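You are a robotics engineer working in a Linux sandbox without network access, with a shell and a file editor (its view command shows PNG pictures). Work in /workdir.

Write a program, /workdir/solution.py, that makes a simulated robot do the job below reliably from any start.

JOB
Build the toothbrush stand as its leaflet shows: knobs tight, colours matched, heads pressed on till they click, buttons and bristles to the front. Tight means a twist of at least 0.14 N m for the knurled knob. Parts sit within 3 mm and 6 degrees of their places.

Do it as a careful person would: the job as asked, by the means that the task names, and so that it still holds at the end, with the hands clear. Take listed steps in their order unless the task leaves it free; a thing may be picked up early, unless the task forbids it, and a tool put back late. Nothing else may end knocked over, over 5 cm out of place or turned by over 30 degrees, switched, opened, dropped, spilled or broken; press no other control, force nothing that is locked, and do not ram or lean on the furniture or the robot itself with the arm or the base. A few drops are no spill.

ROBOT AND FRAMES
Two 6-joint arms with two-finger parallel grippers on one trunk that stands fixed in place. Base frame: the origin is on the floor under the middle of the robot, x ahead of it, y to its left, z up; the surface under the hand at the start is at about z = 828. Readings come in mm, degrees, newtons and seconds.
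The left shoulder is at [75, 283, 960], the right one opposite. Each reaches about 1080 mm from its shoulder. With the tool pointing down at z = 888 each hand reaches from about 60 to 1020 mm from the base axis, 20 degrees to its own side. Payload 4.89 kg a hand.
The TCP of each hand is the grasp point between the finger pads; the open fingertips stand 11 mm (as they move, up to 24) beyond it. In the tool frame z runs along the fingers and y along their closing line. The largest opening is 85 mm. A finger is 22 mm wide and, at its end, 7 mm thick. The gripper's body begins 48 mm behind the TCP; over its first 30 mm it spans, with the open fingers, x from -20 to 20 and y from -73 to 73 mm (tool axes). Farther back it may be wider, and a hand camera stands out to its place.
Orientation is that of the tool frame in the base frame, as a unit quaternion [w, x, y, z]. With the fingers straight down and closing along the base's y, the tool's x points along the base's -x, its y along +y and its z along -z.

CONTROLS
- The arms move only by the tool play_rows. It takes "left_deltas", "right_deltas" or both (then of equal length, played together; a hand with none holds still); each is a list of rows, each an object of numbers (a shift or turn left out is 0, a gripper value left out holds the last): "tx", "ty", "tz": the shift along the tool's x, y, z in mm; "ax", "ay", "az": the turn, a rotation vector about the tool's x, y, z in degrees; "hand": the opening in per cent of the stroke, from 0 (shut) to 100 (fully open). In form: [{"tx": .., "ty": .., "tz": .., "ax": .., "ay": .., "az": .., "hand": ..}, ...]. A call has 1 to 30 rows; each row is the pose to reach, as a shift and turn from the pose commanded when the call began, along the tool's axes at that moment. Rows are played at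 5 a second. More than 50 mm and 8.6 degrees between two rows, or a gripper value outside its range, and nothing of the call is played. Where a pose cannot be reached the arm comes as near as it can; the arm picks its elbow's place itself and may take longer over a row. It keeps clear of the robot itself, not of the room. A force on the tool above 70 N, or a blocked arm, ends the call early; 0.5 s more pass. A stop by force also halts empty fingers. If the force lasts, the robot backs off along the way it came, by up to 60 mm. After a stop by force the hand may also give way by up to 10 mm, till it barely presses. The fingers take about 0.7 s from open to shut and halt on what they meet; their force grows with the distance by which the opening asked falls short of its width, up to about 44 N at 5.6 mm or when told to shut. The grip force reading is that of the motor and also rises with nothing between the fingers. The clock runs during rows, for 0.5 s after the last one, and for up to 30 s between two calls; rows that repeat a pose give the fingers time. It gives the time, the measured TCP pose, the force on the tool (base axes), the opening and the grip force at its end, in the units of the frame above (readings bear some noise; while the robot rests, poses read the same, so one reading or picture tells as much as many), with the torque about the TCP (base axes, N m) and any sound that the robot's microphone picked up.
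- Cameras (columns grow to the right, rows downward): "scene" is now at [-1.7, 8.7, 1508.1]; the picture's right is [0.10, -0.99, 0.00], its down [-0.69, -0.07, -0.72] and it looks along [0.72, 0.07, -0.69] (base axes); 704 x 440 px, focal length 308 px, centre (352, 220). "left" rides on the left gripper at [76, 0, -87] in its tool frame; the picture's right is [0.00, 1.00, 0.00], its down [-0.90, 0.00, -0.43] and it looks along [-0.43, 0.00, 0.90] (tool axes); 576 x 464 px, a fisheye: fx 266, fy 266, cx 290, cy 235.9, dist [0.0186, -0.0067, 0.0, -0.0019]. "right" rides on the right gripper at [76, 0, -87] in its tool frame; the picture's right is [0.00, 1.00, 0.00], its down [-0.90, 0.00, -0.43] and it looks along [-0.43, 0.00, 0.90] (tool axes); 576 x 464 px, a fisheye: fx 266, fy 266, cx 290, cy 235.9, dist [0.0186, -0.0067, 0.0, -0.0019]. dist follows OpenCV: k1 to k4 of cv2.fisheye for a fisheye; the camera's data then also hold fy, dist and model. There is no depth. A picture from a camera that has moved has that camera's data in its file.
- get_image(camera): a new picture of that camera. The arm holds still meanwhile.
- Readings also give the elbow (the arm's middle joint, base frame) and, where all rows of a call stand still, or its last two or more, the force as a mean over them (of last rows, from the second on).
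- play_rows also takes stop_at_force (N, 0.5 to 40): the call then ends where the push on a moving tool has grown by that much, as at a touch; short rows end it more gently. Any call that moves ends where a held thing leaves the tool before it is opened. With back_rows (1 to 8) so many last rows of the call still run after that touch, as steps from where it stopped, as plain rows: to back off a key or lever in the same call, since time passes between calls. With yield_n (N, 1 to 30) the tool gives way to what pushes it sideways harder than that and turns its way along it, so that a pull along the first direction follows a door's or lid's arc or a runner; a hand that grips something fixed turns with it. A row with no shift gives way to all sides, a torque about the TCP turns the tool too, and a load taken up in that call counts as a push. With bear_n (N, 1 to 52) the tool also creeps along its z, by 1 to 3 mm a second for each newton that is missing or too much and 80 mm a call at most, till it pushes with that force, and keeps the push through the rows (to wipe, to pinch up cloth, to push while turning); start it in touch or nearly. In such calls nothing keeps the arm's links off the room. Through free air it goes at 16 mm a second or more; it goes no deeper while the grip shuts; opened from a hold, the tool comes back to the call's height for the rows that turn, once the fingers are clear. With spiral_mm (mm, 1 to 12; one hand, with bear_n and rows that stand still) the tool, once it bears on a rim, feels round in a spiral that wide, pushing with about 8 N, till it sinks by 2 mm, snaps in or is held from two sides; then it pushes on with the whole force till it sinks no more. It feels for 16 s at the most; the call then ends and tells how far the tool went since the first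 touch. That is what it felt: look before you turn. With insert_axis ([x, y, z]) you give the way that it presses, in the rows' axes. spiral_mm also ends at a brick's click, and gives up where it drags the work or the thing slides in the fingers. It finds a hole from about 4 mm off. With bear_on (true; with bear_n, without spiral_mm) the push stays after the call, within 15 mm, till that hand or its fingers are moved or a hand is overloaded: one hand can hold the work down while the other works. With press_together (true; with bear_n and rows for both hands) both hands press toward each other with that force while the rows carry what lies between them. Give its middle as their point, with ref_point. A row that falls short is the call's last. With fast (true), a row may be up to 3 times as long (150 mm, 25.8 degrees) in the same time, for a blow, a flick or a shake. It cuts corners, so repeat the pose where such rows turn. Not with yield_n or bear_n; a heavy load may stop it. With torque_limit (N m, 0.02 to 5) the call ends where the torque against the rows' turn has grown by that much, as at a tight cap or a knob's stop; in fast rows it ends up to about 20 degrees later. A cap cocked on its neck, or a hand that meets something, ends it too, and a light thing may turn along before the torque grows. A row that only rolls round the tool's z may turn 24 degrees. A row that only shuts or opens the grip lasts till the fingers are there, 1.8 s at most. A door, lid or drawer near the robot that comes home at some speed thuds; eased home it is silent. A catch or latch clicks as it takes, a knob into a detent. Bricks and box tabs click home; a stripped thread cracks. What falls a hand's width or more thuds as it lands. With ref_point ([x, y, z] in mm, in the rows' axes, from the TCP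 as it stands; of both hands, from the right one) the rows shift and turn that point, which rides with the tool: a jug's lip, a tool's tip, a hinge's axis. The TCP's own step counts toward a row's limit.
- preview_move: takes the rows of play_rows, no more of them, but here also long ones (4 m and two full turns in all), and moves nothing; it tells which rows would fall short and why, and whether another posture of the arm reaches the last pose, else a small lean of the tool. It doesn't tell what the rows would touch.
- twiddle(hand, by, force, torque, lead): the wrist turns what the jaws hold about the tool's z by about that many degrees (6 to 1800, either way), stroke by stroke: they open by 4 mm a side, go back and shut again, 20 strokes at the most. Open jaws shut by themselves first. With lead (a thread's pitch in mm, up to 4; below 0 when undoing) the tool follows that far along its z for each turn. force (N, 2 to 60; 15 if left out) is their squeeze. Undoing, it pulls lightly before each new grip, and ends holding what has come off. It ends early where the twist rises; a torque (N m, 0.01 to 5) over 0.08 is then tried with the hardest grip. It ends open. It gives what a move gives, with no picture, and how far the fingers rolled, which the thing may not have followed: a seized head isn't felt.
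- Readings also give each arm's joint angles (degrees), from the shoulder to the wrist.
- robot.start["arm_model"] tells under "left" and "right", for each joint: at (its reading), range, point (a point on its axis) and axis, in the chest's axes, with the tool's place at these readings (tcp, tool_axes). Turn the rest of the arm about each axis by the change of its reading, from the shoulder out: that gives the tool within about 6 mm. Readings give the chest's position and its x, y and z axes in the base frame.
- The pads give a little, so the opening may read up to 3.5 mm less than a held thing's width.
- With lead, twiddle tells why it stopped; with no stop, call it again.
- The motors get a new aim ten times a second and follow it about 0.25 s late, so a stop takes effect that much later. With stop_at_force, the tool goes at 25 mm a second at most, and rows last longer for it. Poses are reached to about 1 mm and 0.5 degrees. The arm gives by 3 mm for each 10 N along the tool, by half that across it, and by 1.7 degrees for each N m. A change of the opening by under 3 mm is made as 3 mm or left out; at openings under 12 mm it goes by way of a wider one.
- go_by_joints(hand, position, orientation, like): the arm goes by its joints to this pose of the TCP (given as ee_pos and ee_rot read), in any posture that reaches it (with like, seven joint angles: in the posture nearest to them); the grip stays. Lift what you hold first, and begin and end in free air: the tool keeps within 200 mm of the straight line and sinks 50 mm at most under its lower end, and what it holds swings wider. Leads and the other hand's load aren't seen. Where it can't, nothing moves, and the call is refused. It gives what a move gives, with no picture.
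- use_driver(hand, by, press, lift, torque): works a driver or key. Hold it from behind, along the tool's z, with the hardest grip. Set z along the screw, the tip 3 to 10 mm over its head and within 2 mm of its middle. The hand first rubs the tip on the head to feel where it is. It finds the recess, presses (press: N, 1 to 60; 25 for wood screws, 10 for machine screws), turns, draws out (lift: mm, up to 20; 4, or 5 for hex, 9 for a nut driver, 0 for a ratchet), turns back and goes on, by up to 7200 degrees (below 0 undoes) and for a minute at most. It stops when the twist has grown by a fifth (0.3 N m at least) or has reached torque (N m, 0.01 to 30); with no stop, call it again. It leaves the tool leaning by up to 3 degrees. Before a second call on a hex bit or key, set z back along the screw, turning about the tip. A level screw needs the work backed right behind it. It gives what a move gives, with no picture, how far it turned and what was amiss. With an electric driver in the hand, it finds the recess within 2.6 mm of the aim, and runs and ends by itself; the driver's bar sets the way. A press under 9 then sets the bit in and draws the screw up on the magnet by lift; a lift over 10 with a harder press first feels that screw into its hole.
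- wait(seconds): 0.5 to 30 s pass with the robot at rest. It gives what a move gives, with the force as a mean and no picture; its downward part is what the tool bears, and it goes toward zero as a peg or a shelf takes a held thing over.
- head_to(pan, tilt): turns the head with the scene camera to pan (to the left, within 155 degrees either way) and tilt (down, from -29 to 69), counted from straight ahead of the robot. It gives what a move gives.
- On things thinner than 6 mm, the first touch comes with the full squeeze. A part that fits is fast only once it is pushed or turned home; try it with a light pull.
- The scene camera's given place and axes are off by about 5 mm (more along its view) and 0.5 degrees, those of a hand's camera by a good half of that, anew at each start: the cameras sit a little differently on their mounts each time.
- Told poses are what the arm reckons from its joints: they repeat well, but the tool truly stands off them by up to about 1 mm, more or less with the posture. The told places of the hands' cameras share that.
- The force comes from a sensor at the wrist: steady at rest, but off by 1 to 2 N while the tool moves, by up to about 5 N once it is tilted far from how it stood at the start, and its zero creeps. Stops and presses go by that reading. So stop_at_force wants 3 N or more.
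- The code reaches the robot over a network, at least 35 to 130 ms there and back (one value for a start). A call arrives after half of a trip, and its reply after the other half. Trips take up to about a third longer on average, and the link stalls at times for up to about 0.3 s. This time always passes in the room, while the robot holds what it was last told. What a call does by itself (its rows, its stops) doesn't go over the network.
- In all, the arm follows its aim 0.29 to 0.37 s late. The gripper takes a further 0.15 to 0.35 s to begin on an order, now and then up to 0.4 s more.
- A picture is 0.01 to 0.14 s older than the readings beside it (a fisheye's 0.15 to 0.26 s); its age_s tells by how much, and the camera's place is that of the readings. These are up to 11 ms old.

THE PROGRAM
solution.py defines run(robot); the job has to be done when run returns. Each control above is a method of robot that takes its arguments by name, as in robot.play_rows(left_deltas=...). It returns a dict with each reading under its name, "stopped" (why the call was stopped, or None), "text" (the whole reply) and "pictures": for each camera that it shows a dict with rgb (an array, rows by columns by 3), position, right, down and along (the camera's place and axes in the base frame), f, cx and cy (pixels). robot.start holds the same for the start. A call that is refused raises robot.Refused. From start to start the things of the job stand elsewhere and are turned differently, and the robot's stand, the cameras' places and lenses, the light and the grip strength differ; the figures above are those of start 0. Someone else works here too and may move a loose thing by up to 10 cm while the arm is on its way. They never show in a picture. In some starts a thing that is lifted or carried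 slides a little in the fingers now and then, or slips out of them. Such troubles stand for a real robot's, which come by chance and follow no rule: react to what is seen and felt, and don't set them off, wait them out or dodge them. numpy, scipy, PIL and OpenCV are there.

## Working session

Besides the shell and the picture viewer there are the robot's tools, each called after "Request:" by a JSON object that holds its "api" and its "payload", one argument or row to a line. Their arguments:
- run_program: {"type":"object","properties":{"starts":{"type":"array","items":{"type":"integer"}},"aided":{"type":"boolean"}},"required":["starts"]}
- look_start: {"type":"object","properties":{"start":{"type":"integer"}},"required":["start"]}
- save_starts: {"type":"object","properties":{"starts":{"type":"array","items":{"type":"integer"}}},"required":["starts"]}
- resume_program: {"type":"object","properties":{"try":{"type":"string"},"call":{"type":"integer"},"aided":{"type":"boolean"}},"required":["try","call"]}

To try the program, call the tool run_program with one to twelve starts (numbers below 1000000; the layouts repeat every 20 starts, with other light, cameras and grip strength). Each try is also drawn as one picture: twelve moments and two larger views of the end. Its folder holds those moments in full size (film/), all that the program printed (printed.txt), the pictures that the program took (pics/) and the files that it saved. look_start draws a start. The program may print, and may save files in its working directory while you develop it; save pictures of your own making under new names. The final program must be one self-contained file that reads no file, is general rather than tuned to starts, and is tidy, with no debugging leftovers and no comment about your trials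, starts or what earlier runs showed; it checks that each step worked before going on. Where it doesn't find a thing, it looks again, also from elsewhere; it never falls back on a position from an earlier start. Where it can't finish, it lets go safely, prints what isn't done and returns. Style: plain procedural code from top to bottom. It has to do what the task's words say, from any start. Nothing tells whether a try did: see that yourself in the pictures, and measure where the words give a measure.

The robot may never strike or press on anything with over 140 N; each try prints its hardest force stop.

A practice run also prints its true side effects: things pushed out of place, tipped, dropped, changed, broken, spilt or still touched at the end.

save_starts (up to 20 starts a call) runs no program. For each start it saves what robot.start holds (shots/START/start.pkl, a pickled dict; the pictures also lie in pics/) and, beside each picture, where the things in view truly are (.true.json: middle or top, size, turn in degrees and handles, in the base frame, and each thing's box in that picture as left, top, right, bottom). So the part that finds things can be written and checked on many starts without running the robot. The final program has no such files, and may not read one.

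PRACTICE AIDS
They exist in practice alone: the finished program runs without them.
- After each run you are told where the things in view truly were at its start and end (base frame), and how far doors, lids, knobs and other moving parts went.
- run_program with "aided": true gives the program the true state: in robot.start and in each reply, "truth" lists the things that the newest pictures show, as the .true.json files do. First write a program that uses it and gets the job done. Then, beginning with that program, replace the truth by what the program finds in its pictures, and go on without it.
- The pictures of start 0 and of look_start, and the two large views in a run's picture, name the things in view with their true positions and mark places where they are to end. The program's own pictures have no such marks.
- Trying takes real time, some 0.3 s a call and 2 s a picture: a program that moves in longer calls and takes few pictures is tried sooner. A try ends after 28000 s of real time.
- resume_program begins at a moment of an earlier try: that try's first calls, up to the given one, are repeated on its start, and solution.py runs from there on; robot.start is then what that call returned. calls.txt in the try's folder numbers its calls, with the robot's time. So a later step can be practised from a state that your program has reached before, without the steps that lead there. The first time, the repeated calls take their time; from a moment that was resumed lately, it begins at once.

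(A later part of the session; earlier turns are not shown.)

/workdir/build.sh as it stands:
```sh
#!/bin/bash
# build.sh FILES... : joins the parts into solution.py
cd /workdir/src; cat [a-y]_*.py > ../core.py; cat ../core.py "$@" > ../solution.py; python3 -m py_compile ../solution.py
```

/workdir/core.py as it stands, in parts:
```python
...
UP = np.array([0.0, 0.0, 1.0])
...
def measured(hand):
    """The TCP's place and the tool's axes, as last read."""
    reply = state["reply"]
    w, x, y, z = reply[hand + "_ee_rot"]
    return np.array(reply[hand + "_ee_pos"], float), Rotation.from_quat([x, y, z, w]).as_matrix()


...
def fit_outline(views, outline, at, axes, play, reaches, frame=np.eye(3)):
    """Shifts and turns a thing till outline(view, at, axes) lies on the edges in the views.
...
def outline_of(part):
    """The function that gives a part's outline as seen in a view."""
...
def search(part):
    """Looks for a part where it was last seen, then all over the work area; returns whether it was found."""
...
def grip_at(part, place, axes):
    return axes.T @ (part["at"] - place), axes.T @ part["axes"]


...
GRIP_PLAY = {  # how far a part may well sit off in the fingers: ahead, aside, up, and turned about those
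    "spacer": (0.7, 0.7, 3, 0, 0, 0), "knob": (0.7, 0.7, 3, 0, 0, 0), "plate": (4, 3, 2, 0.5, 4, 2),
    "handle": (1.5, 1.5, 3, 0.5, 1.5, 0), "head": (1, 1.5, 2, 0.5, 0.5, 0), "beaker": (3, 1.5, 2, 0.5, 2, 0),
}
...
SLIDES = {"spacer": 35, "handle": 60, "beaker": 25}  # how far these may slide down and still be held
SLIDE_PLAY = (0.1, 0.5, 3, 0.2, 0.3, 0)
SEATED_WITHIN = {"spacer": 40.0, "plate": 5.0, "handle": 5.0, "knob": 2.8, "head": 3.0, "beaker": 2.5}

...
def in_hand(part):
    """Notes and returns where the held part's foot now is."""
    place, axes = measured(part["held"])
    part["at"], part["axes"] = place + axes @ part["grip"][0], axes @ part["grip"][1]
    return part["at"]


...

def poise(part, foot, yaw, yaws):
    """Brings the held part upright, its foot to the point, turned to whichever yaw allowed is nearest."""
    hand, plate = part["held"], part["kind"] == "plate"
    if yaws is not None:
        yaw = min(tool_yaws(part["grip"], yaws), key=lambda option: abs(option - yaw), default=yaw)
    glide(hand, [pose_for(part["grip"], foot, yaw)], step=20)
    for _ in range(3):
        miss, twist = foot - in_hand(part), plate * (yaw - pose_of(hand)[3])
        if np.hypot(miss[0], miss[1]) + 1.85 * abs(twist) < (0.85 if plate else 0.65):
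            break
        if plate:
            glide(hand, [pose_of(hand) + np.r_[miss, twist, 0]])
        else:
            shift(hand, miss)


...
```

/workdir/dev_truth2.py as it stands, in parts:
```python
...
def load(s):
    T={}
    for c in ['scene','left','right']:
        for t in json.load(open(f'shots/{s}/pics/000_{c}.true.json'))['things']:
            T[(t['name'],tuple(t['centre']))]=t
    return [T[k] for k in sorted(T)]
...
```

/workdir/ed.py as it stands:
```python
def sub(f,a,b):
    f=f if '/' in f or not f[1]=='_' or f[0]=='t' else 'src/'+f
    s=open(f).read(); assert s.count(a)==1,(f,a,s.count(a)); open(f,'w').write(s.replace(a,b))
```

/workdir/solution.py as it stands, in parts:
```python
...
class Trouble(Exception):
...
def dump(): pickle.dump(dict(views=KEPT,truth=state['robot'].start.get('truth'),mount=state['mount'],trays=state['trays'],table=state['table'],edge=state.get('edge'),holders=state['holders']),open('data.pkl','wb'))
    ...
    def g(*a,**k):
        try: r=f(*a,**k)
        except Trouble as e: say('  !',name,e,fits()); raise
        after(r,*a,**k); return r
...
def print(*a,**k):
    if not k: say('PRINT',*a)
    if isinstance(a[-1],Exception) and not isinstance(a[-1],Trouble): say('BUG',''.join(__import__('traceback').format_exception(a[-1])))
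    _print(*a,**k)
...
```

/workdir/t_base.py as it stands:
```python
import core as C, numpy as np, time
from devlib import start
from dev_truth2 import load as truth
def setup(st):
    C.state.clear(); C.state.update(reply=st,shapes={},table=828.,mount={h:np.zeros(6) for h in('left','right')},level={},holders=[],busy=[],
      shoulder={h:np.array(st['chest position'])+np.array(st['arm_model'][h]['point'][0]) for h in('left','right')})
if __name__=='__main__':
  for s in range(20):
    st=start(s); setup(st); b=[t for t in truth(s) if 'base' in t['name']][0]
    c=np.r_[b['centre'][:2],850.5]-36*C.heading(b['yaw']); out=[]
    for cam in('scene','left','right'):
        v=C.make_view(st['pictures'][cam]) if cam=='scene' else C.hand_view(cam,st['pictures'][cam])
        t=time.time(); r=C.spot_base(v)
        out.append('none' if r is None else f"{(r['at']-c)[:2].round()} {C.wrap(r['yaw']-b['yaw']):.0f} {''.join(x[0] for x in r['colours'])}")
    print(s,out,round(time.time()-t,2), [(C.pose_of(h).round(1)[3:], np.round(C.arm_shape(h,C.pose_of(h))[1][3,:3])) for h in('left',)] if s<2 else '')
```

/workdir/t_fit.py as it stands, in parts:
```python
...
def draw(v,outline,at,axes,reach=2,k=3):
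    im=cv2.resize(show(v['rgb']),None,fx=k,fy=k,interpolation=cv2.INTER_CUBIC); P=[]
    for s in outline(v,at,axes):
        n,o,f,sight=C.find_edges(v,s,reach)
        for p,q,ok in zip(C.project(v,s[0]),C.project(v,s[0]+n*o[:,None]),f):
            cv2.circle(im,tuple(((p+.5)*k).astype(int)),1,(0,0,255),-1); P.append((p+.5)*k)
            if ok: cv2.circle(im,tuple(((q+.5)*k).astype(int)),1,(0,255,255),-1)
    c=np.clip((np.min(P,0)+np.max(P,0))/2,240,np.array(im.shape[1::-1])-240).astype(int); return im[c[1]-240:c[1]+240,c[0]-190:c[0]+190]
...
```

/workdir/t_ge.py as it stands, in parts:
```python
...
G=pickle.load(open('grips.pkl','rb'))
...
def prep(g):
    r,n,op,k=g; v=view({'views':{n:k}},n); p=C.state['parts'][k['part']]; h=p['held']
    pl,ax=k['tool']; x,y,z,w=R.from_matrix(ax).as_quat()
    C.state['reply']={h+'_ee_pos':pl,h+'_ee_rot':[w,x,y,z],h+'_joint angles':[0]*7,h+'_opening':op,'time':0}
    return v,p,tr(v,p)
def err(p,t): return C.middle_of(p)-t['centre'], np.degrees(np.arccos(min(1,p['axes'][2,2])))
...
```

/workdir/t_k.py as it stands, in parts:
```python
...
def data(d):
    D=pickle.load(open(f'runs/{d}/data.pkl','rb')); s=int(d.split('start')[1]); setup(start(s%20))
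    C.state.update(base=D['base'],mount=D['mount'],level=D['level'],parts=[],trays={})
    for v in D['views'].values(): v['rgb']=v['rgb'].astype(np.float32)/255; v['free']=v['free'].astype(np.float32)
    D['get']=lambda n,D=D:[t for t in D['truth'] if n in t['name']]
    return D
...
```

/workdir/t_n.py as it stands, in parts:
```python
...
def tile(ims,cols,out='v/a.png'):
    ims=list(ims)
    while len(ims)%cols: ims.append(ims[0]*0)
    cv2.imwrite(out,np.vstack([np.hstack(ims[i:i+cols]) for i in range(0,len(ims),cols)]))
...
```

View /workdir/v/a.png

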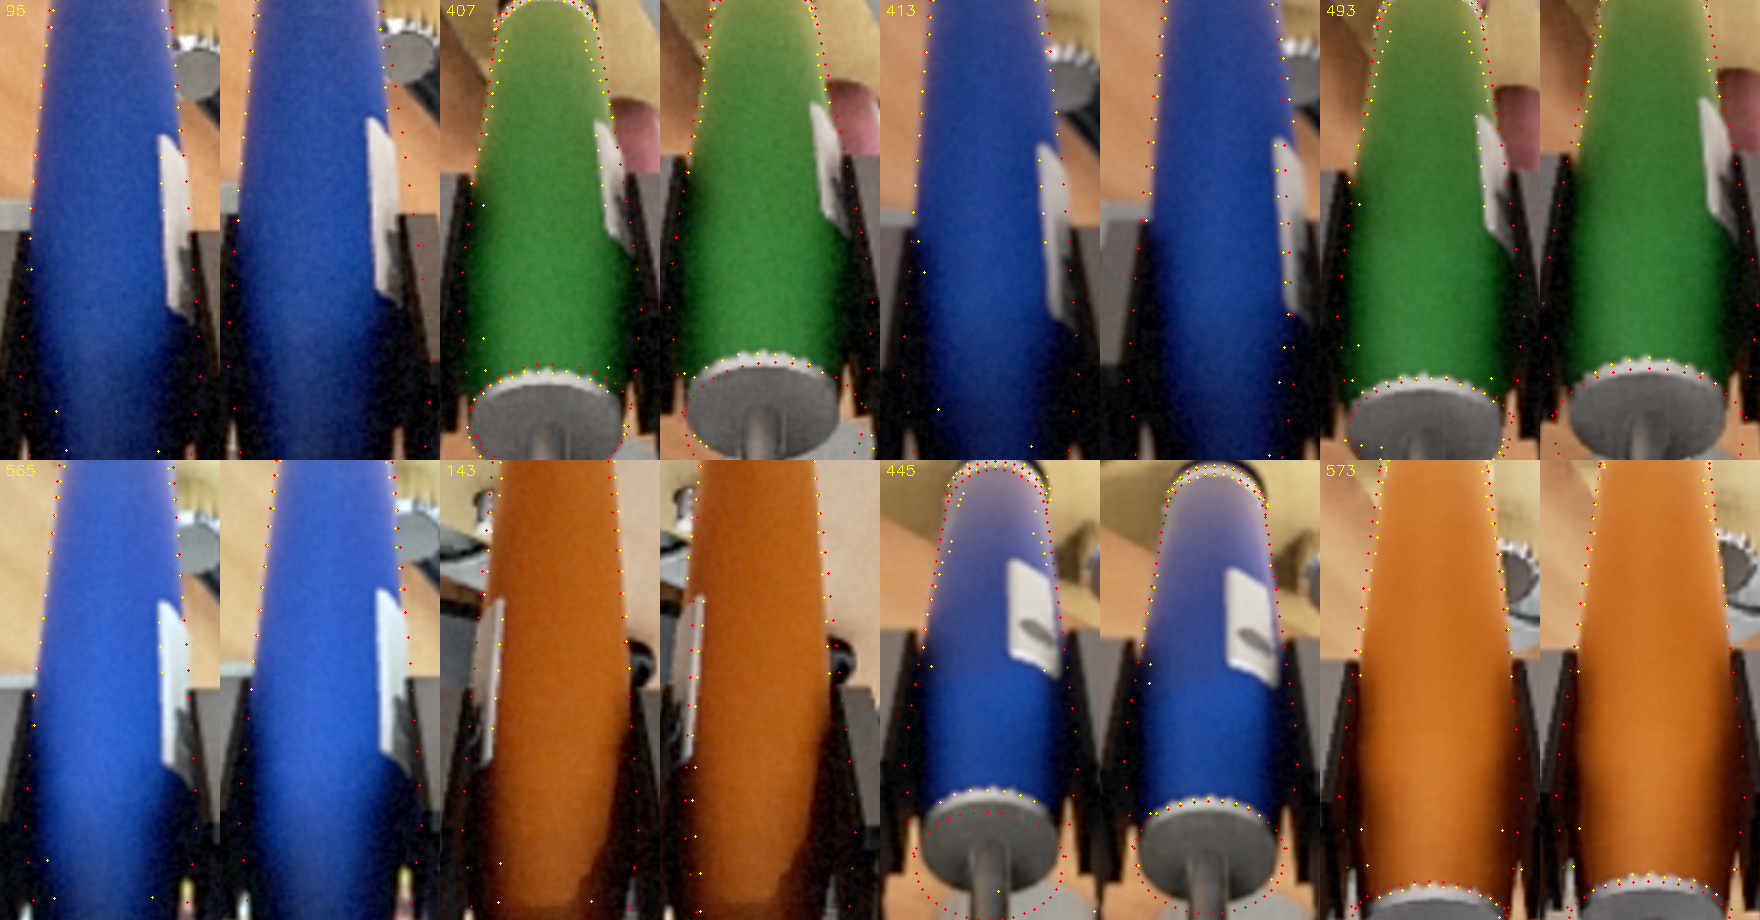

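```bash
cd /workdir && cat > t_z.py <<'E'
from t_ge import *
from core import *
import itertools
def mk(PLAY,SP,SW,gain=4):
  def measure_grip(view, part):
    kind, foot = part["kind"], in_hand(part)
    place, tool = measured(part["held"])
    height = (place + 20 * tool[:, 2] - foot) @ part["axes"][:, 2]
    pinch = foot + height * part["axes"][:, 2]
    def fit(height, axes, play, reaches):
        frame = np.stack([np.cross(tool[:, 1], axes[:, 2]), tool[:, 1], axes[:, 2]], 1)
        at, axes, share, count = C.fit_outline([view], lambda view, at, axes: outline_of(part)(view, at - height * axes[:, 2], axes), pinch, axes, play, reaches, frame)
        return at - height * axes[:, 2], axes, share, count
    slid = [fit(height + slide, part["axes"], SP, (4, 2)) for slide in range(0, SLIDES[kind], 5)]
    best = max(slid, key=lambda f: f[3])
    if best[3] > slid[0][3] + gain: height = (pinch - best[0]) @ best[1][:, 2]
    best = fit(height, part["axes"], PLAY, (5, 2.5, 1.5))
    LAST[0]=best[2:]
    if best[2] > 0.25:
        part.update(at=best[0], axes=best[1]); part["grip"] = grip_at(part, place, tool)
  return measure_grip
LAST=[0]
H=[i for i,g in enumerate(G) if g[3]['parts'][g[3]['part']]['kind']=='handle' and g[3]['tag']=='hover/insert' and g[0] not in('044_start247','044_start254')]
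def ev(mg,verbose=0):
    E=[];S=[]
    for i in H:
        v,p,t=prep(G[i])
        if t is None: continue
        C.in_hand(p); e0,_=err(p,t)
        if mg: mg(v,p)
        e,l=err(p,t); ft=p['at']-(np.array(t['centre'])-[0,0,75]); 
        if mg is None and abs(e0[2])>8: continue
        E.append(np.r_[e,ft[:2],l]); S.append(LAST[0][0] if LAST[0] else 0)
        if verbose and (np.abs(e).max()>2.8 or np.abs(ft[:2]).max()>3 or abs(e0[2])>8 or S[-1]<0.42): print('   ',i,G[i][0],G[i][1],G[i][2],e0.round(1),e.round(1),ft.round(1),round(l,1),t['tilt'],LAST[0])
    E=np.array(E); m=np.median(E,0); m[5]=0; print(len(E),m.round(2).tolist(),np.percentile(np.abs(E-m),[50,90,100],axis=0).round(1).tolist(),np.percentile(S,[0,5,50]).round(2))
if __name__=='__main__':
    ev(None); ev(C.measure_grip)
    for P in ((0.1,0.1,3,0.3,1.5,0),(0.2,0.5,3,0.5,1.5,0),(0.05,0.5,3,0.3,0.5,0),(0.4,1,3,0.3,1,0)):
        print(P); ev(mk(P,(0.1,0.5,3,0.2,0.3,0),0),1)
E
python3 t_z.py 2>&1 | cut -c1-220
```

```text
276 [0.13, 0.15, -0.09, 0.1, 0.17, 0.0] [[0.4, 0.6, 0.5, 0.5, 0.6, 0.2], [1.0, 1.4, 1.5, 1.1, 1.5, 0.4], [2.0, 2.5, 7.3, 2.0, 2.7, 0.7]] [0. 0. 0.]
281 [0.22, 0.15, -0.0, 0.23, 0.19, 0.0] [[0.7, 0.8, 0.5, 0.7, 0.7, 0.5], [1.4, 1.7, 1.5, 1.4, 1.6, 0.9], [6.9, 6.7, 11.1, 2.5, 2.7, 5.7]] [0. 0. 0.]
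(0.1, 0.1, 3, 0.3, 1.5, 0)
    27 022_start83 42 25.6 [-0.3 -0.  -0.6] [-0.2 -0.   0.5] [ 0.2 -0.4  0.5] 0.5 1 (np.float64(0.38), 38)
    42 022_start90 42 21.1 [ 0.1  0.5 33.6] [ 0.4  1.3 -1.2] [ 0.8  2.8 -1.1] 1.2 0 (np.float64(0.4519230769230769), 47)
    56 023_start98 40 26.0 [-0.1  0.1 -0.2] [-0.2 -0.1  3. ] [-1.  -1.1  3. ] 1.0 1 (np.float64(0.7448979591836735), 73)
    120 025_start117 43 25.7 [ 0.3 -1.3 -0.9] [ 0.3 -1.1 -3.1] [-0.4 -0.6 -3. ] 0.7 0 (np.float64(0.6666666666666666), 66)
    148 029_start126 42 25.6 [0.1 0.4 0.7] [0.3 0.5 3.4] [1.1 1.3 3.4] 0.8 0 (np.float64(0.6326530612244898), 62)
    196 029_start138 46 25.9 [-0.1 -1.2 -0.2] [-0.2 -1.2 -0.8] [-0.7 -0.5 -0.8] 0.6 1 (np.float64(0.40404040404040403), 40)
    277 032_start151 51 25.6 [-0.5  0.   0.6] [-0.3 -0.1  0.8] [-0.4  0.5  0.8] 0.5 1 (np.float64(0.3939393939393939), 39)
    279 032_start151 55 22.4 [ 0.1  0.  31.1] [0.4 0.3 0.3] [0.7 1.  0.3] 0.5 0 (np.float64(0.4854368932038835), 50)
    281 032_start151 60 25.6 [-0.4 -0.1 17.3] [-0.2 -0.4  1.6] [ 0.4 -1.2  1.6] 0.8 0 (np.float64(0.6346153846153846), 66)
    290 032_start200 53 25.5 [-0.5 -0.4 -0.5] [-0.5 -0.4 -0.1] [ 0.1  0.  -0.1] 0.6 0 (np.float64(0.41836734693877553), 41)
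    303 032_start209 50 25.5 [-0.  -0.7 -0.7] [-0.1 -0.7  0.2] [0.2 0.1 0.2] 0.6 0 (np.float64(0.3979591836734694), 39)
    417 040_start224 54 24.0 [ 0.   0.3 26.2] [-0.1  0.1  1.1] [-0.3 -0.2  1.1] 0.3 0 (np.float64(0.5392156862745098), 55)
    426 040_start225 56 26.0 [0.3 0.4 0.5] [0.5 0.4 1.8] [1.2 0.4 1.8] 0.6 1 (np.float64(0.3939393939393939), 39)
    486 043_start233 64 24.5 [-0.2  0.5 25.1] [-0.4  0.5  0.1] [-0.5  0.5  0.1] 0.1 0 (np.float64(0.6857142857142857), 72)
    521 043_start238 48 26.0 [-0.3  1.2 -0.2] [-0.1  1.1  3.9] [0.3 0.2 3.9] 0.7 0 (np.float64(0.6161616161616161), 61)
    522 043_start238 51 26.0 [-0.5  0.6 -1.1] [-0.3  0.5  3. ] [-0.6 -0.3  3. ] 0.7 0 (np.float64(0.5670103092783505), 55)
    523 043_start238 54 26.0 [-1.2  1.3 -0.5] [-1.1  1.1  4.2] [-1.  -0.   4.2] 0.9 0 (np.float64(0.4387755102040816), 43)
    524 043_start238 57 26.0 [-0.9  1.  -0.3] [-0.8  0.9  3.6] [-0.1  0.6  3.6] 0.6 1 (np.float64(0.5979381443298969), 58)
    606 044_start249 43 25.6 [ 0.2 -0.3  1.5] [ 0.2 -0.4  1.2] [-1.  -1.4  1.2] 1.3 1 (np.float64(0.3939393939393939), 39)
281 [0.14, 0.16, 0.48, 0.19, 0.22, 0.0] [[0.4, 0.5, 0.6, 0.5, 0.6, 0.4], [1.0, 1.4, 1.8, 1.2, 1.4, 0.8], [1.9, 2.3, 3.7, 2.3, 2.6, 1.3]] [0.38 0.44 0.62]
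(0.2, 0.5, 3, 0.5, 1.5, 0)
    42 022_start90 42 21.1 [ 0.1  0.5 33.6] [ 0.8  1.2 -1. ] [ 1.2  2.6 -1. ] 1.1 0 (np.float64(0.46601941747572817), 48)
    56 023_start98 40 26.0 [-0.1  0.1 -0.2] [-0.3 -0.2  2.9] [-1.3 -1.1  2.9] 1.1 1 (np.float64(0.7448979591836735), 73)
    120 025_start117 43 25.7 [ 0.3 -1.3 -0.9] [ 0.3 -1.1 -3. ] [-0.4 -0.5 -3. ] 0.7 0 (np.float64(0.6868686868686869), 68)
    147 029_start126 39 25.6 [-0.8 -0.3  2.4] [-0.3 -0.1  2.8] [0.1 0.9 2.8] 0.8 0 (np.float64(0.696969696969697), 69)
    148 029_start126 42 25.6 [0.1 0.4 0.7] [1.  0.5 2.9] [1.4 1.3 2.9] 0.8 0 (np.float64(0.6464646464646465), 64)
    279 032_start151 55 22.4 [ 0.1  0.  31.1] [ 0.9 -0.   0.7] [1.3 0.5 0.7] 0.5 0 (np.float64(0.49504950495049505), 50)
    281 032_start151 60 25.6 [-0.4 -0.1 17.3] [-0.2 -0.5  1.5] [ 0.4 -1.3  1.5] 0.8 0 (np.float64(0.625), 65)
    417 040_start224 54 24.0 [ 0.   0.3 26.2] [-0.1  0.1  1. ] [-0.4 -0.2  1. ] 0.3 0 (np.float64(0.5392156862745098), 55)
    486 043_start233 64 24.5 [-0.2  0.5 25.1] [-0.7  0.6 -0.1] [-0.5  0.6 -0.1] 0.2 0 (np.float64(0.7087378640776699), 73)
    521 043_start238 48 26.0 [-0.3  1.2 -0.2] [0.4 1.1 3.6] [0.6 0.3 3.6] 0.6 0 (np.float64(0.7959183673469388), 78)
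    523 043_start238 54 26.0 [-1.2  1.3 -0.5] [-0.2  1.5  2.4] [0.1 2.2 2.4] 0.6 0 (np.float64(0.41237113402061853), 40)
    524 043_start238 57 26.0 [-0.9  1.  -0.3] [-0.4  0.8  3.4] [0.3 0.6 3.4] 0.5 1 (np.float64(0.6185567010309279), 60)
281 [0.11, 0.11, 0.31, 0.19, 0.19, 0.0] [[0.6, 0.6, 0.6, 0.6, 0.6, 0.5], [1.2, 1.4, 1.8, 1.5, 1.4, 0.9], [2.0, 2.5, 3.3, 2.5, 2.6, 1.3]] [0.41 0.52 0.66]
(0.05, 0.5, 3, 0.3, 0.5, 0)
    42 022_start90 42 21.1 [ 0.1  0.5 33.6] [ 0.7  1.1 -0.9] [ 0.9  2.2 -0.9] 0.9 0 (np.float64(0.5), 51)
    56 023_start98 40 26.0 [-0.1  0.1 -0.2] [-0.4 -0.1  2.9] [-1.1 -1.   2.9] 0.9 1 (np.float64(0.6938775510204082), 68)
    120 025_start117 43 25.7 [ 0.3 -1.3 -0.9] [ 0.3 -1.2 -3.1] [-0.4 -0.6 -3.1] 0.7 0 (np.float64(0.6868686868686869), 68)
    147 029_start126 39 25.6 [-0.8 -0.3  2.4] [-0.3 -0.2  2.9] [0.  0.8 2.9] 0.8 0 (np.float64(0.6836734693877551), 67)
    148 029_start126 42 25.6 [0.1 0.4 0.7] [1.  0.4 3.1] [1.4 1.2 3.1] 0.7 0 (np.float64(0.6464646464646465), 64)
    279 032_start151 55 22.4 [ 0.1  0.  31.1] [ 0.9 -0.1  0.8] [1.1 0.4 0.8] 0.4 0 (np.float64(0.49504950495049505), 50)
    281 032_start151 60 25.6 [-0.4 -0.1 17.3] [-0.2 -0.4  1.6] [ 0.3 -1.1  1.6] 0.7 0 (np.float64(0.6153846153846154), 64)
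    417 040_start224 54 24.0 [ 0.   0.3 26.2] [-0.1  0.2  1.1] [-0.3 -0.1  1.1] 0.2 0 (np.float64(0.5294117647058824), 54)
    486 043_start233 64 24.5 [-0.2  0.5 25.1] [-0.7  0.6 -0.1] [-0.5  0.5 -0.1] 0.2 0 (np.float64(0.6893203883495146), 71)
    521 043_start238 48 26.0 [-0.3  1.2 -0.2] [0.4 1.2 3.9] [0.6 0.5 3.9] 0.6 0 (np.float64(0.7755102040816326), 76)
    522 043_start238 51 26.0 [-0.5  0.6 -1.1] [-0.2  0.5  3. ] [-0.4 -0.2  3. ] 0.6 0 (np.float64(0.6122448979591837), 60)
    523 043_start238 54 26.0 [-1.2  1.3 -0.5] [-0.2  1.4  3.1] [-0.   1.4  3.1] 0.2 0 (np.float64(0.3917525773195876), 38)
    524 043_start238 57 26.0 [-0.9  1.  -0.3] [-0.5  1.   3.6] [0.3 0.8 3.6] 0.6 1 (np.float64(0.6185567010309279), 60)
281 [0.12, 0.11, 0.34, 0.19, 0.23, 0.0] [[0.6, 0.6, 0.7, 0.6, 0.6, 0.4], [1.2, 1.4, 1.9, 1.4, 1.4, 0.8], [2.1, 2.6, 3.5, 2.4, 2.6, 1.1]] [0.39 0.52 0.66]
(0.4, 1, 3, 0.3, 1, 0)
    42 022_start90 42 21.1 [ 0.1  0.5 33.6] [ 0.8  1.2 -1. ] [ 1.   2.6 -1. ] 1.0 0 (np.float64(0.47058823529411764), 48)
    279 032_start151 55 22.4 [ 0.1  0.  31.1] [1.  0.  0.6] [1.2 0.6 0.6] 0.4 0 (np.float64(0.49504950495049505), 50)
    281 032_start151 60 25.6 [-0.4 -0.1 17.3] [-0.1 -0.6  1.2] [ 0.4 -1.4  1.2] 0.7 0 (np.float64(0.6442307692307693), 67)
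    417 040_start224 54 24.0 [ 0.   0.3 26.2] [-0.1  0.   0.9] [-0.3 -0.2  0.9] 0.2 0 (np.float64(0.5339805825242718), 55)
    486 043_start233 64 24.5 [-0.2  0.5 25.1] [-0.7  0.7 -0.2] [-0.5  0.6 -0.2] 0.2 0 (np.float64(0.6893203883495146), 71)
    521 043_start238 48 26.0 [-0.3  1.2 -0.2] [0.5 0.6 2.9] [0.7 0.1 2.9] 0.4 0 (np.float64(0.7959183673469388), 78)
    524 043_start238 57 26.0 [-0.9  1.  -0.3] [-0.3  0.5  2.8] [0.3 0.5 2.8] 0.5 1 (np.float64(0.6288659793814433), 61)
281 [0.13, 0.16, 0.23, 0.2, 0.23, 0.0] [[0.6, 0.7, 0.6, 0.6, 0.6, 0.4], [1.2, 1.5, 1.5, 1.4, 1.5, 0.8], [2.1, 2.6, 2.8, 2.4, 2.7, 1.1]] [0.43 0.51 0.66]
```

```bash
cd /workdir && cat > t_z.py <<'E'
from t_ge import *
from core import *
import itertools
LAST=[0]
def mk(PLAY,SP,WP,step=6,reach=(6,3,1.5)):
  def measure_grip(view, part):
    kind, foot = part["kind"], in_hand(part)
    place, tool = measured(part["held"])
    height = (place + 20 * tool[:, 2] - foot) @ part["axes"][:, 2]
    pinch = foot + height * part["axes"][:, 2]
    def fit(height, swing, play, reaches):
        axes = Rotation.from_rotvec(swing * tool[:, 1], degrees=True).as_matrix() @ part["axes"]
        frame = np.stack([np.cross(tool[:, 1], axes[:, 2]), tool[:, 1], axes[:, 2]], 1)
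        at, axes, share, count = C.fit_outline([view], lambda view, at, axes: outline_of(part)(view, at - height * axes[:, 2], axes), pinch, axes, play, reaches, frame)
        return at - height * axes[:, 2], axes, share, count
    slid = [fit(height + slide, 0, SP, (4, 2)) for slide in range(0, SLIDES[kind], 5)]
    best = max(slid, key=lambda f: f[3])
    if best[3] > slid[0][3] + 4: height = (pinch - best[0]) @ best[1][:, 2]
    best = fit(height, 0, PLAY, (5, 2.5, 1.5))
    LAST[0]=[round(best[2],2),best[3]]
    if FORCE or best[2] < 0.42:
        sw = [(fit(h, swing, WP, reach),h,swing) for h in range(85,135,6) for swing in range(-42,43,step)]
        sw.sort(key=lambda f:-f[0][3]); LAST[0]+=[(round(f[0][2],2),f[0][3],f[1],f[2]) for f in sw[:3]]
        if sw[0][0][3] > best[3] + 8: best=sw[0][0]
    if best[2] > 0.25:
        part.update(at=best[0], axes=best[1]); part["grip"] = grip_at(part, place, tool)
  return measure_grip
FORCE=1
if __name__=='__main__':
  H=[i for i,g in enumerate(G) if g[3]['parts'][g[3]['part']]['kind']=='handle' and (g[0],g[1]) in(('044_start247',50),('044_start247',51),('044_start254',42),('044_start254',43))]+[96,408,494,414,566,42,279,417,523,27]
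  for WP in ((1,1.5,3,4,3,0),(0.5,1,3,2,2,0)):
    mg=mk((0.3,0.8,3,0.3,1,0),(0.1,0.5,3,0.2,0.3,0),WP); ims=[]; t0=time.time()
    for i in H:
        v,p,t=prep(G[i]); mg(v,p)
        if t is None: t=[x for x in v['truth'] if 'handle' in x['name'] and p['colour'] in x['name']][0]
        e,l=err(p,t); print(i,G[i][0],G[i][1],G[i][2],e.round(1),round(l,1),t['tilt'],str(LAST[0]).replace('np.float64',''))
        ims.append(draw(v,C.outline_of(p),p['at'],p['axes'],1.5,2,110,230))
    print((time.time()-t0)/len(H))
  tile(ims,7)
E
python3 t_z.py 2>&1 | cut -c1-220
```

```text
587 044_start247 50 21.2 [ 3.6  1.5 -5.1] 12.0 12 [(0.28), 29, ((0.49), 47, 133, -12), ((0.49), 46, 115, -12), ((0.48), 45, 109, -12)]
588 044_start247 51 21.2 [ 6.3  2.8 -9.5] 11.0 12 [(0.36), 36, ((0.54), 56, 133, -12), ((0.57), 52, 115, -6), ((0.55), 51, 115, -12)]
96 025_start104 51 25.7 [-3.5 -5.3  4.8] 1.1 6 [(0.5), 49, ((0.66), 65, 91, 0), ((0.65), 63, 91, -12), ((0.61), 61, 85, -6)]
408 040_start223 56 25.6 [ 0.2 -0.5  1.3] 2.0 2 [(0.46), 42, ((0.68), 68, 97, 0), ((0.68), 66, 85, 0), ((0.67), 65, 85, -6)]
494 043_start234 47 25.7 [-1.4 -2.1  3.8] 2.5 4 [(0.46), 41, ((0.58), 57, 85, -6), ((0.57), 56, 91, 0), ((0.57), 54, 97, 0)]
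414 040_start224 45 25.5 [ 4.6  2.9 -2.7] 1.0 3 [(0.54), 56, ((0.59), 61, 91, 6), ((0.56), 58, 91, -6), ((0.55), 57, 91, 0)]
566 044_start244 55 25.6 [-0.6 -4.4  3.5] 0.6 3 [(0.59), 58, ((0.61), 59, 85, 0), ((0.61), 59, 85, 6), ((0.59), 59, 91, 0)]
42 022_start90 42 21.1 [ 2.3  5.5 -1.4] 5.4 0 [(0.48), 49, ((0.62), 64, 127, -6), ((0.59), 61, 121, -12), ((0.59), 61, 133, -18)]
279 032_start151 55 22.4 [0.9 0.  0.7] 0.5 0 [(0.5), 51, ((0.52), 53, 127, -6), ((0.52), 52, 115, -6), ((0.52), 52, 115, 6)]
417 040_start224 54 24.0 [-0.1  0.1  1. ] 0.2 0 [(0.53), 54, ((0.56), 58, 115, 0), ((0.56), 58, 121, 0), ((0.55), 58, 127, 0)]
523 043_start238 54 26.0 [-0.2 -0.4  1.9] 0.5 0 [(0.42), 41, ((0.53), 52, 85, -6), ((0.53), 52, 85, 0), ((0.51), 50, 91, -6)]
27 022_start83 42 25.6 [-1.3  0.9 -0.3] 0.9 1 [(0.47), 47, ((0.53), 52, 91, 0), ((0.51), 50, 85, -6), ((0.49), 49, 91, -6)]
1.2543966174125671
587 044_start247 50 21.2 [0.6 0.4 2.6] 12.2 12 [(0.28), 29, ((0.51), 47, 109, -12), ((0.46), 45, 109, -6), ((0.48), 45, 115, -12)]
588 044_start247 51 21.2 [ 5.7  2.5 -8.3] 11.1 12 [(0.36), 36, ((0.52), 53, 133, -12), ((0.53), 50, 115, -6), ((0.52), 50, 127, -12)]
96 025_start104 51 25.7 [-5.8 -7.8  6.4] 1.5 6 [(0.5), 49, ((0.66), 64, 91, -12), ((0.64), 63, 91, -6), ((0.56), 56, 97, -6)]
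408 040_start223 56 25.6 [-1.7 -3.   7.4] 0.7 2 [(0.46), 42, ((0.57), 54, 85, -6), ((0.49), 51, 115, -6), ((0.54), 50, 85, 0)]
494 043_start234 47 25.7 [-4.2 -5.2 11.1] 0.4 4 [(0.46), 41, ((0.47), 46, 91, 0), ((0.5), 46, 97, 6), ((0.43), 46, 115, -12)]
414 040_start224 45 25.5 [ 4.6  2.9 -2.7] 1.0 3 [(0.54), 56, ((0.57), 59, 91, 6), ((0.56), 58, 91, -6), ((0.56), 58, 91, 0)]
566 044_start244 55 25.6 [-0.6 -4.4  3.5] 0.6 3 [(0.59), 58, ((0.63), 61, 85, 0), ((0.62), 60, 85, 6), ((0.62), 60, 91, 0)]
42 022_start90 42 21.1 [2.  4.8 0.1] 5.9 0 [(0.48), 49, ((0.61), 62, 127, -12), ((0.6), 62, 127, -6), ((0.59), 61, 121, -12)]
279 032_start151 55 22.4 [0.9 0.  0.7] 0.5 0 [(0.5), 51, ((0.53), 53, 115, 6), ((0.54), 53, 121, -6), ((0.52), 53, 133, -6)]
417 040_start224 54 24.0 [-0.1  0.1  1. ] 0.2 0 [(0.53), 54, ((0.55), 57, 115, 0), ((0.55), 57, 115, 6), ((0.55), 57, 121, 0)]
523 043_start238 54 26.0 [-0.1  1.2  2.6] 0.2 0 [(0.42), 41, ((0.47), 46, 85, -6), ((0.47), 46, 85, 0), ((0.43), 43, 91, 0)]
27 022_start83 42 25.6 [-1.3  0.9 -0.3] 0.9 1 [(0.47), 47, ((0.53), 52, 97, 0), ((0.52), 51, 85, -6), ((0.52), 51, 91, 0)]
1.183454692363739
```

View /workdir/v/a.png

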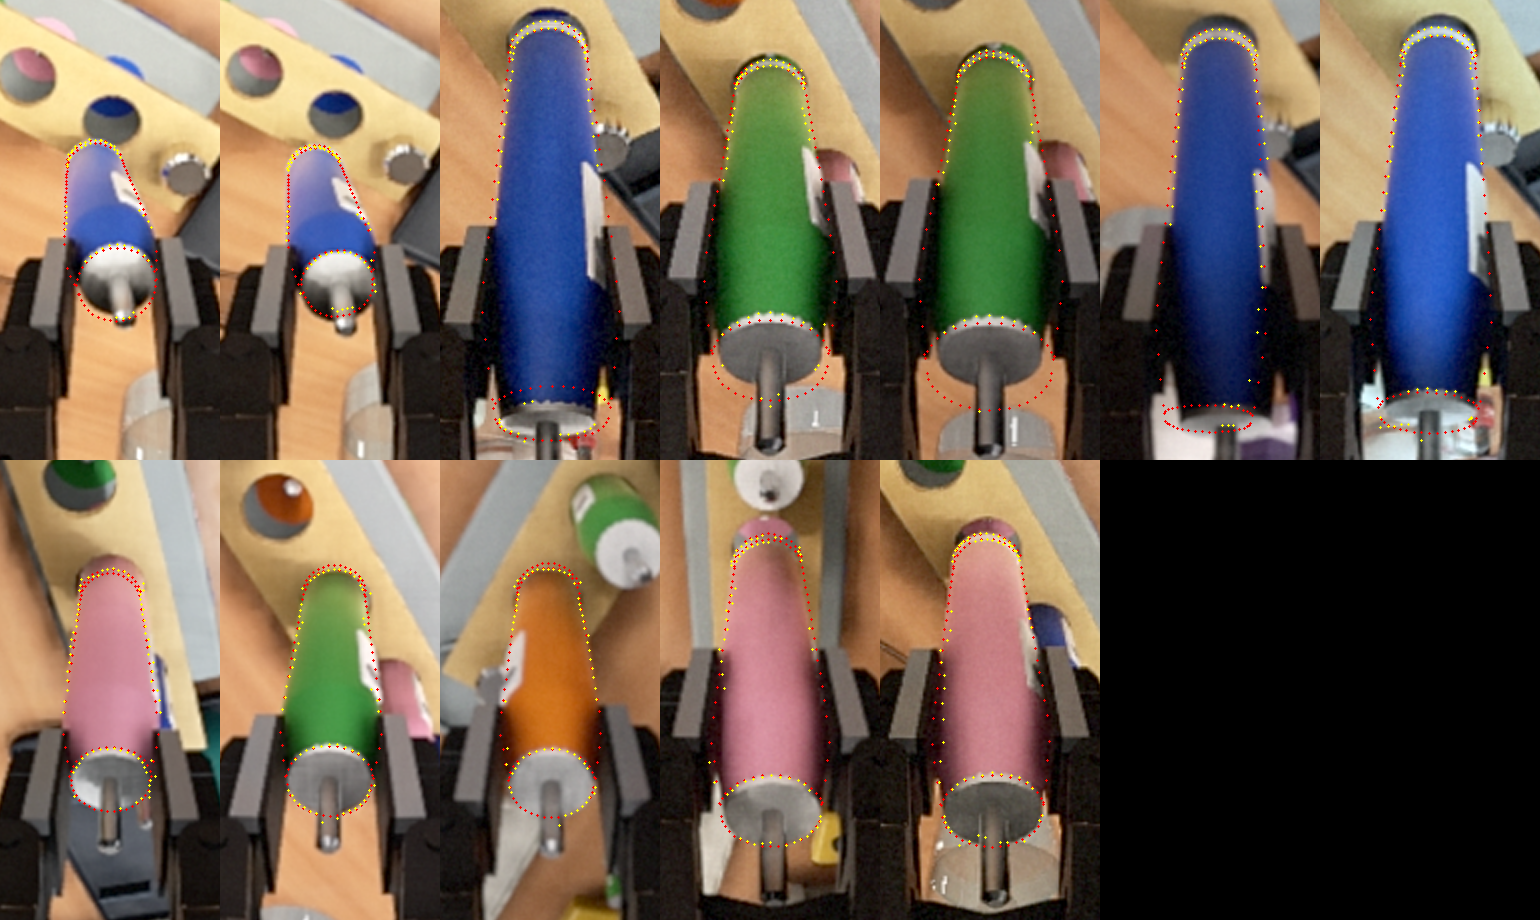

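```bash
cd /workdir && cat t_mock.py | cut -c1-200 | head -70; echo ------; head -30 t_reg2.py | cut -c1-200; echo -----; cat mkdrop3.py | cut -c1-220 | head -40
```

```text
"""Kinematic mock: exercises the control flow of solution.py (perception stubbed) to catch Python errors."""
import sys,os,numpy as np,copy,importlib.util
from scipy.spatial.transform import Rotation as R
from devlib import start
import t_plan, core
s=int(sys.argv[1]); P=float(sys.argv[2]); rng=np.random.default_rng(s)
t_plan.world(s); W=copy.deepcopy({k:core.state[k] for k in('base','parts','trays','holders','edge')}); st=start(s)
spec=importlib.util.spec_from_file_location('sol','solution.py'); S=importlib.util.module_from_spec(spec)
os.makedirs('/tmp/mock',exist_ok=True); spec.loader.exec_module(S); S.OUT=open('/tmp/mock/out.txt','w'); os.chdir('/tmp/mock')
class Robot:
    class Refused(Exception): pass
    def __init__(s):
        s.start=st; s.r=dict(st); s.yaw={'left':0.,'right':0.}
    def out(s,stopped=None,text=''): s.r.update(stopped=stopped,text=text,time=s.r['time']+1); return dict(s.r)
    def play_rows(s,**k):
        h='left' if 'left_deltas' in k else 'right'; rows=k[h+'_deltas']; assert 1<=len(rows)<=30
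        p,A=S.measured(h); prev=np.zeros(6); stopped=None
        for row in rows:
            v=np.array([row.get(c,0) for c in('tx','ty','tz','ax','ay','az')]); d=v-prev
            assert np.linalg.norm(d[:3])<=50.01,d
            dr=np.degrees((R.from_rotvec(prev[3:],degrees=True).inv()*R.from_rotvec(v[3:],degrees=True)).magnitude())
            assert dr<=8.61 or (dr<=24.01 and not np.any(v[:5])),(dr,v); prev=v
            B=A@R.from_rotvec(v[3:],degrees=True).as_matrix(); s.yaw[h]+=S.wrap(np.degrees(np.arctan2(-B[0,1],B[1,1]))-s.yaw[h])
            if 'hand' in row:
                assert 0<=row['hand']<=100; o=row['hand']*.85; part=S.state['parts'][S.state.get('DEVPART') or 0]
                s.r[h+'_opening']=S.GRASP[part['kind']][2]-.4 if o<20.5 and (o==0 or part['kind']=='knob') else o
        x,y,z,w=R.from_matrix(B).as_quat(); s.r[h+'_ee_pos']=p+A@v[:3]; s.r[h+'_ee_rot']=[w,x,y,z]
        s.r[h+'_joint angles']=[0]*6+[s.yaw[h]*(1 if h=='left' else -1)]
        if len(S.carried(h)) and len(rows)>6 and 'stop_at_force' not in k and rng.random()<P: s.r[h+'_opening']=0; stopped='held thing left'
        return s.out(stopped,'heard: snap' if rng.random()<.3 else '')
    def twiddle(s,**k): return s.out(None,'rose to the torque asked for')
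    def wait(s,**k): return s.out()
    def get_image(s,camera): return dict(s.r,pictures=st['pictures'])
def survey():
    S.state.update(edge=W['edge'],base=W['base'],trays=W['trays'],holders=W['holders']); S.use('left'); pool=list(W['parts'])
    for p in S.state['parts']:
        q=[q for q in pool if q['kind']==p['kind'] and q.get('colour')==p.get('colour')][0]; pool=[x for x in pool if x is not q]; p.update(q); p['axes']=R.from_rotvec(np.random.normal(0,.002,3)).as_m
S.survey=survey
real=S.fit_outline
def fo(views,outline,at,axes,*a):
    real(views[:1],outline,at,axes,*a); ok=rng.random()>P; S.LAST[0]=at
    return at,axes,.8*ok,80*ok
S.fit_outline=fo
ru,rl=S.find_upright,S.find_lying
def fu(views,part,near,spread,*a):
    ru(views[:1],dict(part),near,min(spread,25),*a)
    if part.get('lost'):
        if 'at' not in part:
            if part.get('fallen') and part['kind']!='plate' and not part.get('was') : return False
            part.update(at=np.r_[part['last seen'][:2] if part['kind']!='plate' else (640,0),828.],axes=S.yaw_axes(-70)); part['was']=False
        return S.upright(part)
    return rng.random()>P
def fl(views,part,near,spread):
    rl(views[:1],dict(part,axes=np.eye(3)),near,25)
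    if 'at' not in part: part.update(at=np.array([640,30,828+S.SIZE[part['kind']][0]]),axes=S.lying_axes(rng.uniform(0,360)),was=True)
    return True
S.find_upright,S.find_lying=fu,fl
rly=S.label_yaw
def ly(v,p):
    rly(v,p); return None if rng.random()<P else S.state['base']['yaw']+(rng.random()<.3)*rng.uniform(-40,40)
S.label_yaw=ly
S.run(Robot())
------
"""Replays the surveys and second looks of recorded runs."""
from t_n import *
import glob,os
for run in sys.argv[1:]:
    D=load(run); C.state['edge']=D['trays']['left']['at'][0]-140; V=D['views']; out=[]; bad=0; errs=[]
    sv=[n for n,k in enumerate(V) if k['tag']=='look_around/survey_tray']
    for hand in ('right','left'):
        ns=[n for n in sv if V[n]['hand']==hand][-3:]; views=[view(D,n) for n in ns]; C.state['holders']=[]
        tray=D['trays'][hand]
        for p in ([p for k in(('handle','head') if hand=='right' else ('plate','beaker','spacer','knob')) for p in C.parts_of(k)]):
            near=tray['at']+C.UP*(18 if p['kind']=='plate' else 0); ok=C.find_upright(views,p,near,140)
            T=[t for t in (tr(v,p) for v in views) if t] if ok else []
            e=min([np.linalg.norm(C.middle_of(p)-t['centre']) for t in T],default=99); errs.append(e)
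            if e>3.5: out.append(f'survey {C.name_of(p)} {ok} {e:.1f}')
    for n,k in enumerate(V):
        if k['tag'].startswith('look_again'):
            v=view(D,n); p=cur(D,n); b=p['at']; ok=C.find_upright([v],p,b,25,(b[2]-C.floor_under(b),)); t=tr(v,p)
            e=np.linalg.norm(C.middle_of(p)-t['centre']) if t else 99; errs.append(e)
            if e>3.5 or not ok: out.append(f'again {n} {C.name_of(p)} {ok} {e:.1f}')
    print(run,len(errs),round(np.median(errs),1),out,flush=True)
-----
"""mkdrop.py 'layout:kindN@frac,...' ... : dev build that opens the fingers in mid-carry, to practise the recovery."""
import sys,subprocess,numpy as np,t_plan,core
table={}
for a in sys.argv[1:]:
    s,spec=a.split(':'); t_plan.world(int(s)%20); b=core.state['base']
    table[(round(b['at'][0]),round(b['at'][1]),round(b['yaw']))]={d.split('@')[0]:float(d.split('@')[1]) for d in spec.split(',') if d}
open('src/z_drop.py','w').write('''
DROPS=%r
SEEN={}
_glide=glide
def glide(hand,waypoints,opening=None,step=35.,**o):
    held=[p for p in state['parts'] if p.get('held')==hand]
    if held and 'hover' in [f.function for f in _insp.stack(0)[1:4]] and not held[0].get('devseen'):
        p=held[0]; p['devseen']=True; SEEN[p['kind']]=SEEN.get(p['kind'],0)+1; b=state['base']
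        drops=DROPS[min(DROPS,key=lambda k:np.linalg.norm(np.subtract(k,(*b['at'][:2],b['yaw']))))]
        frac=drops.get(p['kind']+str(SEEN[p['kind']]))
        if frac is not None:
            start=pose_of(hand); poses=spaced([start]+list(waypoints),step); k=min(int(frac*len(poses)) if frac<1 else int(frac)-2,27); poses=(poses+poses[-1:]*3)[:k+3]
            place,axes=measured(hand)
            rows=[make_row(axes.T@(q[:3]-place),Rotation.from_matrix(axes.T@tool_axes(q)).as_rotvec(degrees=True)) for q in poses]
            rows[k]['hand']=min(100,(GRASP[p['kind']][2]+9)/.85); play(hand,rows); set_opening(hand,0)
            q=state['robot'].get_image(camera=hand)
            say('DROPPED',name_of(p),status(hand),[(t['centre'],t['yaw'],t['tilt']) for t in q.get('truth',[]) if p['kind'] in t['name'] and p.get('colour','') in t['name']])
            raise Trouble('dev drop')
    _glide(hand,waypoints,opening,step,**o)
_fbr=face_by_row
def face_by_row(parts):
    _fbr(parts); b=state['base']; drops=DROPS[min(DROPS,key=lambda k:np.linalg.norm(np.subtract(k,(*b['at'][:2],b['yaw']))))]
    for p in parts:
        if p['kind']=='handle' and 'axes' in p: p['axes']=yaw_axes(drops.get(p['colour'],0))@p['axes']
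def build():
    survey()
    rods = sorted(RODS, key=lambda along: -on_base(along)[1])
    for kind, places in (("spacer", rods), ("plate", [0.0])):
        for along, part in zip(places, sorted(parts_of(kind), key=awkwardness)): install(part, along)
_call2=call
def call(name,**k):
    return {'text':'torque asked'} if name=='twiddle' else _call2(name,**k)
'''%table)
subprocess.run('./build.sh dev.txt z_drop.py && sed -i "s/turned + sweep < 5.3 \* 360/turned < 300/" solution.py',shell=True)
```

```bash
cd /workdir && cp core.py core_old.py && cat > e1.py <<'E'
from ed import sub
s=open('src/i_handle.py').read()
a=s.index('def measure_grip'); b=s.index('def poise')
s=s[:a]+'''def fit_held(view, part, height, swing, play, reaches):
    """Fits the held part, supposing that the fingertips have it at that height and that it has swung so far about them."""
    place, tool = measured(part["held"])
    pinch, outline = part["at"] + pinch_height(part) * part["axes"][:, 2], outline_of(part)
    axes = Rotation.from_rotvec(swing * tool[:, 1], degrees=True).as_matrix() @ part["axes"]
    frame = np.stack([np.cross(tool[:, 1], axes[:, 2]), tool[:, 1], axes[:, 2]], 1)
    at, axes, share, count = fit_outline([view], lambda view, at, axes: outline(view, at - height * axes[:, 2], axes),
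                                         pinch, axes, play, reaches, frame)
    return at - height * axes[:, 2], axes, share, count


def pinch_height(part):
    offset, axes = part["grip"]
    return (20 * UP - offset) @ axes[:, 2]


def measure_grip(view, part):
    """Measures how the part sits in the fingers, if the view shows it; a long part may have slid down or swung."""
    kind, height, foot = part["kind"], pinch_height(part), in_hand(part)
    if kind in SLIDES:
        slid = [fit_held(view, part, height + slide, 0, SLIDE_PLAY, (4, 2)) for slide in range(0, SLIDES[kind], 5)]
        best = max(slid, key=lambda fit: fit[3])
        if best[3] > slid[0][3] + 4:
            height += (foot - best[0]) @ part["axes"][:, 2]
    best = fit_held(view, part, height, 0, GRIP_PLAY[kind], (5, 2.5, 1.5))
    if kind == "handle" and best[2] < 0.4:
        swung = max((fit_held(view, part, height, swing, SWING_PLAY, (6, 3, 1.5))
                     for height in range(85, 135, 6) for swing in range(-42, 43, 6)), key=lambda fit: fit[3])
        best = swung if swung[3] > max(best[3] + 12, 40) else best
    if best[2] > 0.25:
        part.update(at=best[0], axes=best[1])
        part["grip"] = grip_at(part, *measured(part["held"]))


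'''+s[b:]
open('src/i_handle.py','w').write(s)
sub('i_handle.py','    place, tool = measured(part["held"])\n    pinch, outline','    tool = measured(part["held"])[1]\n    pinch, outline')
sub('i_handle.py','"handle": (1.5, 1.5, 3, 0.5, 1.5, 0), "head": (1, 1.5, 2, 0.5, 0.5, 0)','"handle": (0.3, 0.8, 3, 0.3, 1, 0), "head": (1, 1.5, 2, 0.5, 0.5, 0)')
sub('i_handle.py','SLIDE_PLAY = (0.1, 0.5, 3, 0.2, 0.3, 0)\n','SLIDE_PLAY, SWING_PLAY = (0.1, 0.5, 3, 0.2, 0.3, 0), (0.5, 1, 3, 2, 2, 0)\n')
E
python3 e1.py && ./build.sh dev.txt && cat > t_gs.py <<'E'
# collects held-part views
import glob,re,pickle,sys,numpy as np
out=[]
for f in sorted(glob.glob('runs/0[2-9]*/data.pkl')):
    r=f.split('/')[1]
    try: D=pickle.load(open(f,'rb')); L=open(f'runs/{r}/out.txt').read().split('\n')
    except Exception as e: continue
    for n,k in enumerate(D['views']):
        if k.get('part') is None or k['tag'] not in('hover/insert','insert/advance') or not k.get('truth'): continue
        p=k['parts'][k['part']]
        if not p.get('held') or (p['kind']!='handle' and r<'039'): continue
        op=22
        for i,l in enumerate(L):
            if ' grip ' in l and l.endswith(f' v{n}'):
                for m in L[i:i+4]:
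                    x=re.search(r'op=([\d.]+)',m)
                    if x: op=float(x.group(1)); break
        out.append((r,n,op,k))
pickle.dump(out,open('grips.pkl','wb'))
import collections; print(collections.Counter(o[3]['parts'][o[3]['part']]['kind'] for o in out))
E
python3 t_gs.py; cat > t_y.py <<'E'
from t_ge import *
import core_old as O, collections
O.state=C.state
dd=collections.defaultdict(list)
for i,g in enumerate(G):
    kind=g[3]['parts'][g[3]['part']]['kind']
    v,p,t=prep(g); C.in_hand(p); q=copy.deepcopy(p); O.measure_grip(v,q); C.measure_grip(v,p)
    d=p['at']-q['at']; dd[kind].append(np.r_[np.abs(d),np.degrees(np.linalg.norm(p['axes'][:,2]-q['axes'][:,2]))])
    if (np.abs(d).max()>(3 if kind=='handle' else 1) or dd[kind][-1][3]>2):
        print(i,g[0],g[1],g[3]['tag'],kind,d.round(1),t and kind!='spacer' and (err(p,t)[0].round(1),round(err(p,t)[1],1),t['tilt']))
for k,d in dd.items(): print(k,len(d),np.percentile(d,[50,95],axis=0).round(2).tolist())
E
python3 t_y.py 2>&1 | cut -c1-200 | tail -45
```

```text
Counter({'handle': 314, 'head': 155, 'spacer': 97, 'knob': 86, 'plate': 44, 'beaker': 43})
43 025_start104 50 hover/insert handle [ 1.5  2.  -6.4] (array([-0.4, -0.4,  0.6]), np.float64(0.8), 0)
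44 025_start104 51 insert/advance handle [-0.9 -1.5  6.4] (array([-5.4, -6.4,  8.1]), np.float64(1.0), 6)
234 040_start223 55 hover/insert handle [ 1.4  1.7 -8.4] (array([0.2, 0. , 0.9]), np.float64(0.4), 1)
235 040_start223 56 insert/advance handle [-0.8 -1.3  6.7] (array([-2.3, -3.2,  8.1]), np.float64(0.5), 2)
248 040_start224 44 hover/insert handle [-0.8 -0.8  3.5] (array([-0.8, -1. ,  1.4]), np.float64(0.6), 0)
406 043_start234 46 hover/insert handle [  2.1   1.8 -10.7] (array([ 0.5, -0.2,  0.6]), np.float64(0.4), 0)
407 043_start234 47 insert/advance handle [-1.4 -1.1  9.6] (array([-4.2, -5.2, 11.1]), np.float64(0.4), 4)
609 044_start247 50 hover/insert handle [22.5  1.6 15. ] (array([0.6, 0.4, 2.6]), np.float64(12.2), 12)
610 044_start247 51 insert/advance handle [30.4  3.5  5.2] (array([ 5.7,  2.5, -8.3]), np.float64(11.1), 12)
714 044_start254 42 hover/insert handle [-20.9 -48.9 -24.2] (array([-0.3, -1. ,  0.8]), np.float64(24.8), 26)
handle 314 [[0.1, 0.13, 0.41, 0.15], [0.54, 0.7, 2.39, 0.82]]
spacer 97 [[0.0, 0.0, 0.0, 0.0], [0.0, 0.0, 0.01, 0.0]]
plate 44 [[0.0, 0.0, 0.0, 0.0], [0.01, 0.0, 0.01, 0.01]]
knob 86 [[0.0, 0.0, 0.0, 0.0], [0.01, 0.0, 0.01, 0.0]]
head 155 [[0.02, 0.01, 0.02, 0.04], [0.05, 0.03, 0.07, 0.13]]
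beaker 43 [[0.01, 0.01, 0.01, 0.01], [0.03, 0.03, 0.03, 0.03]]
```

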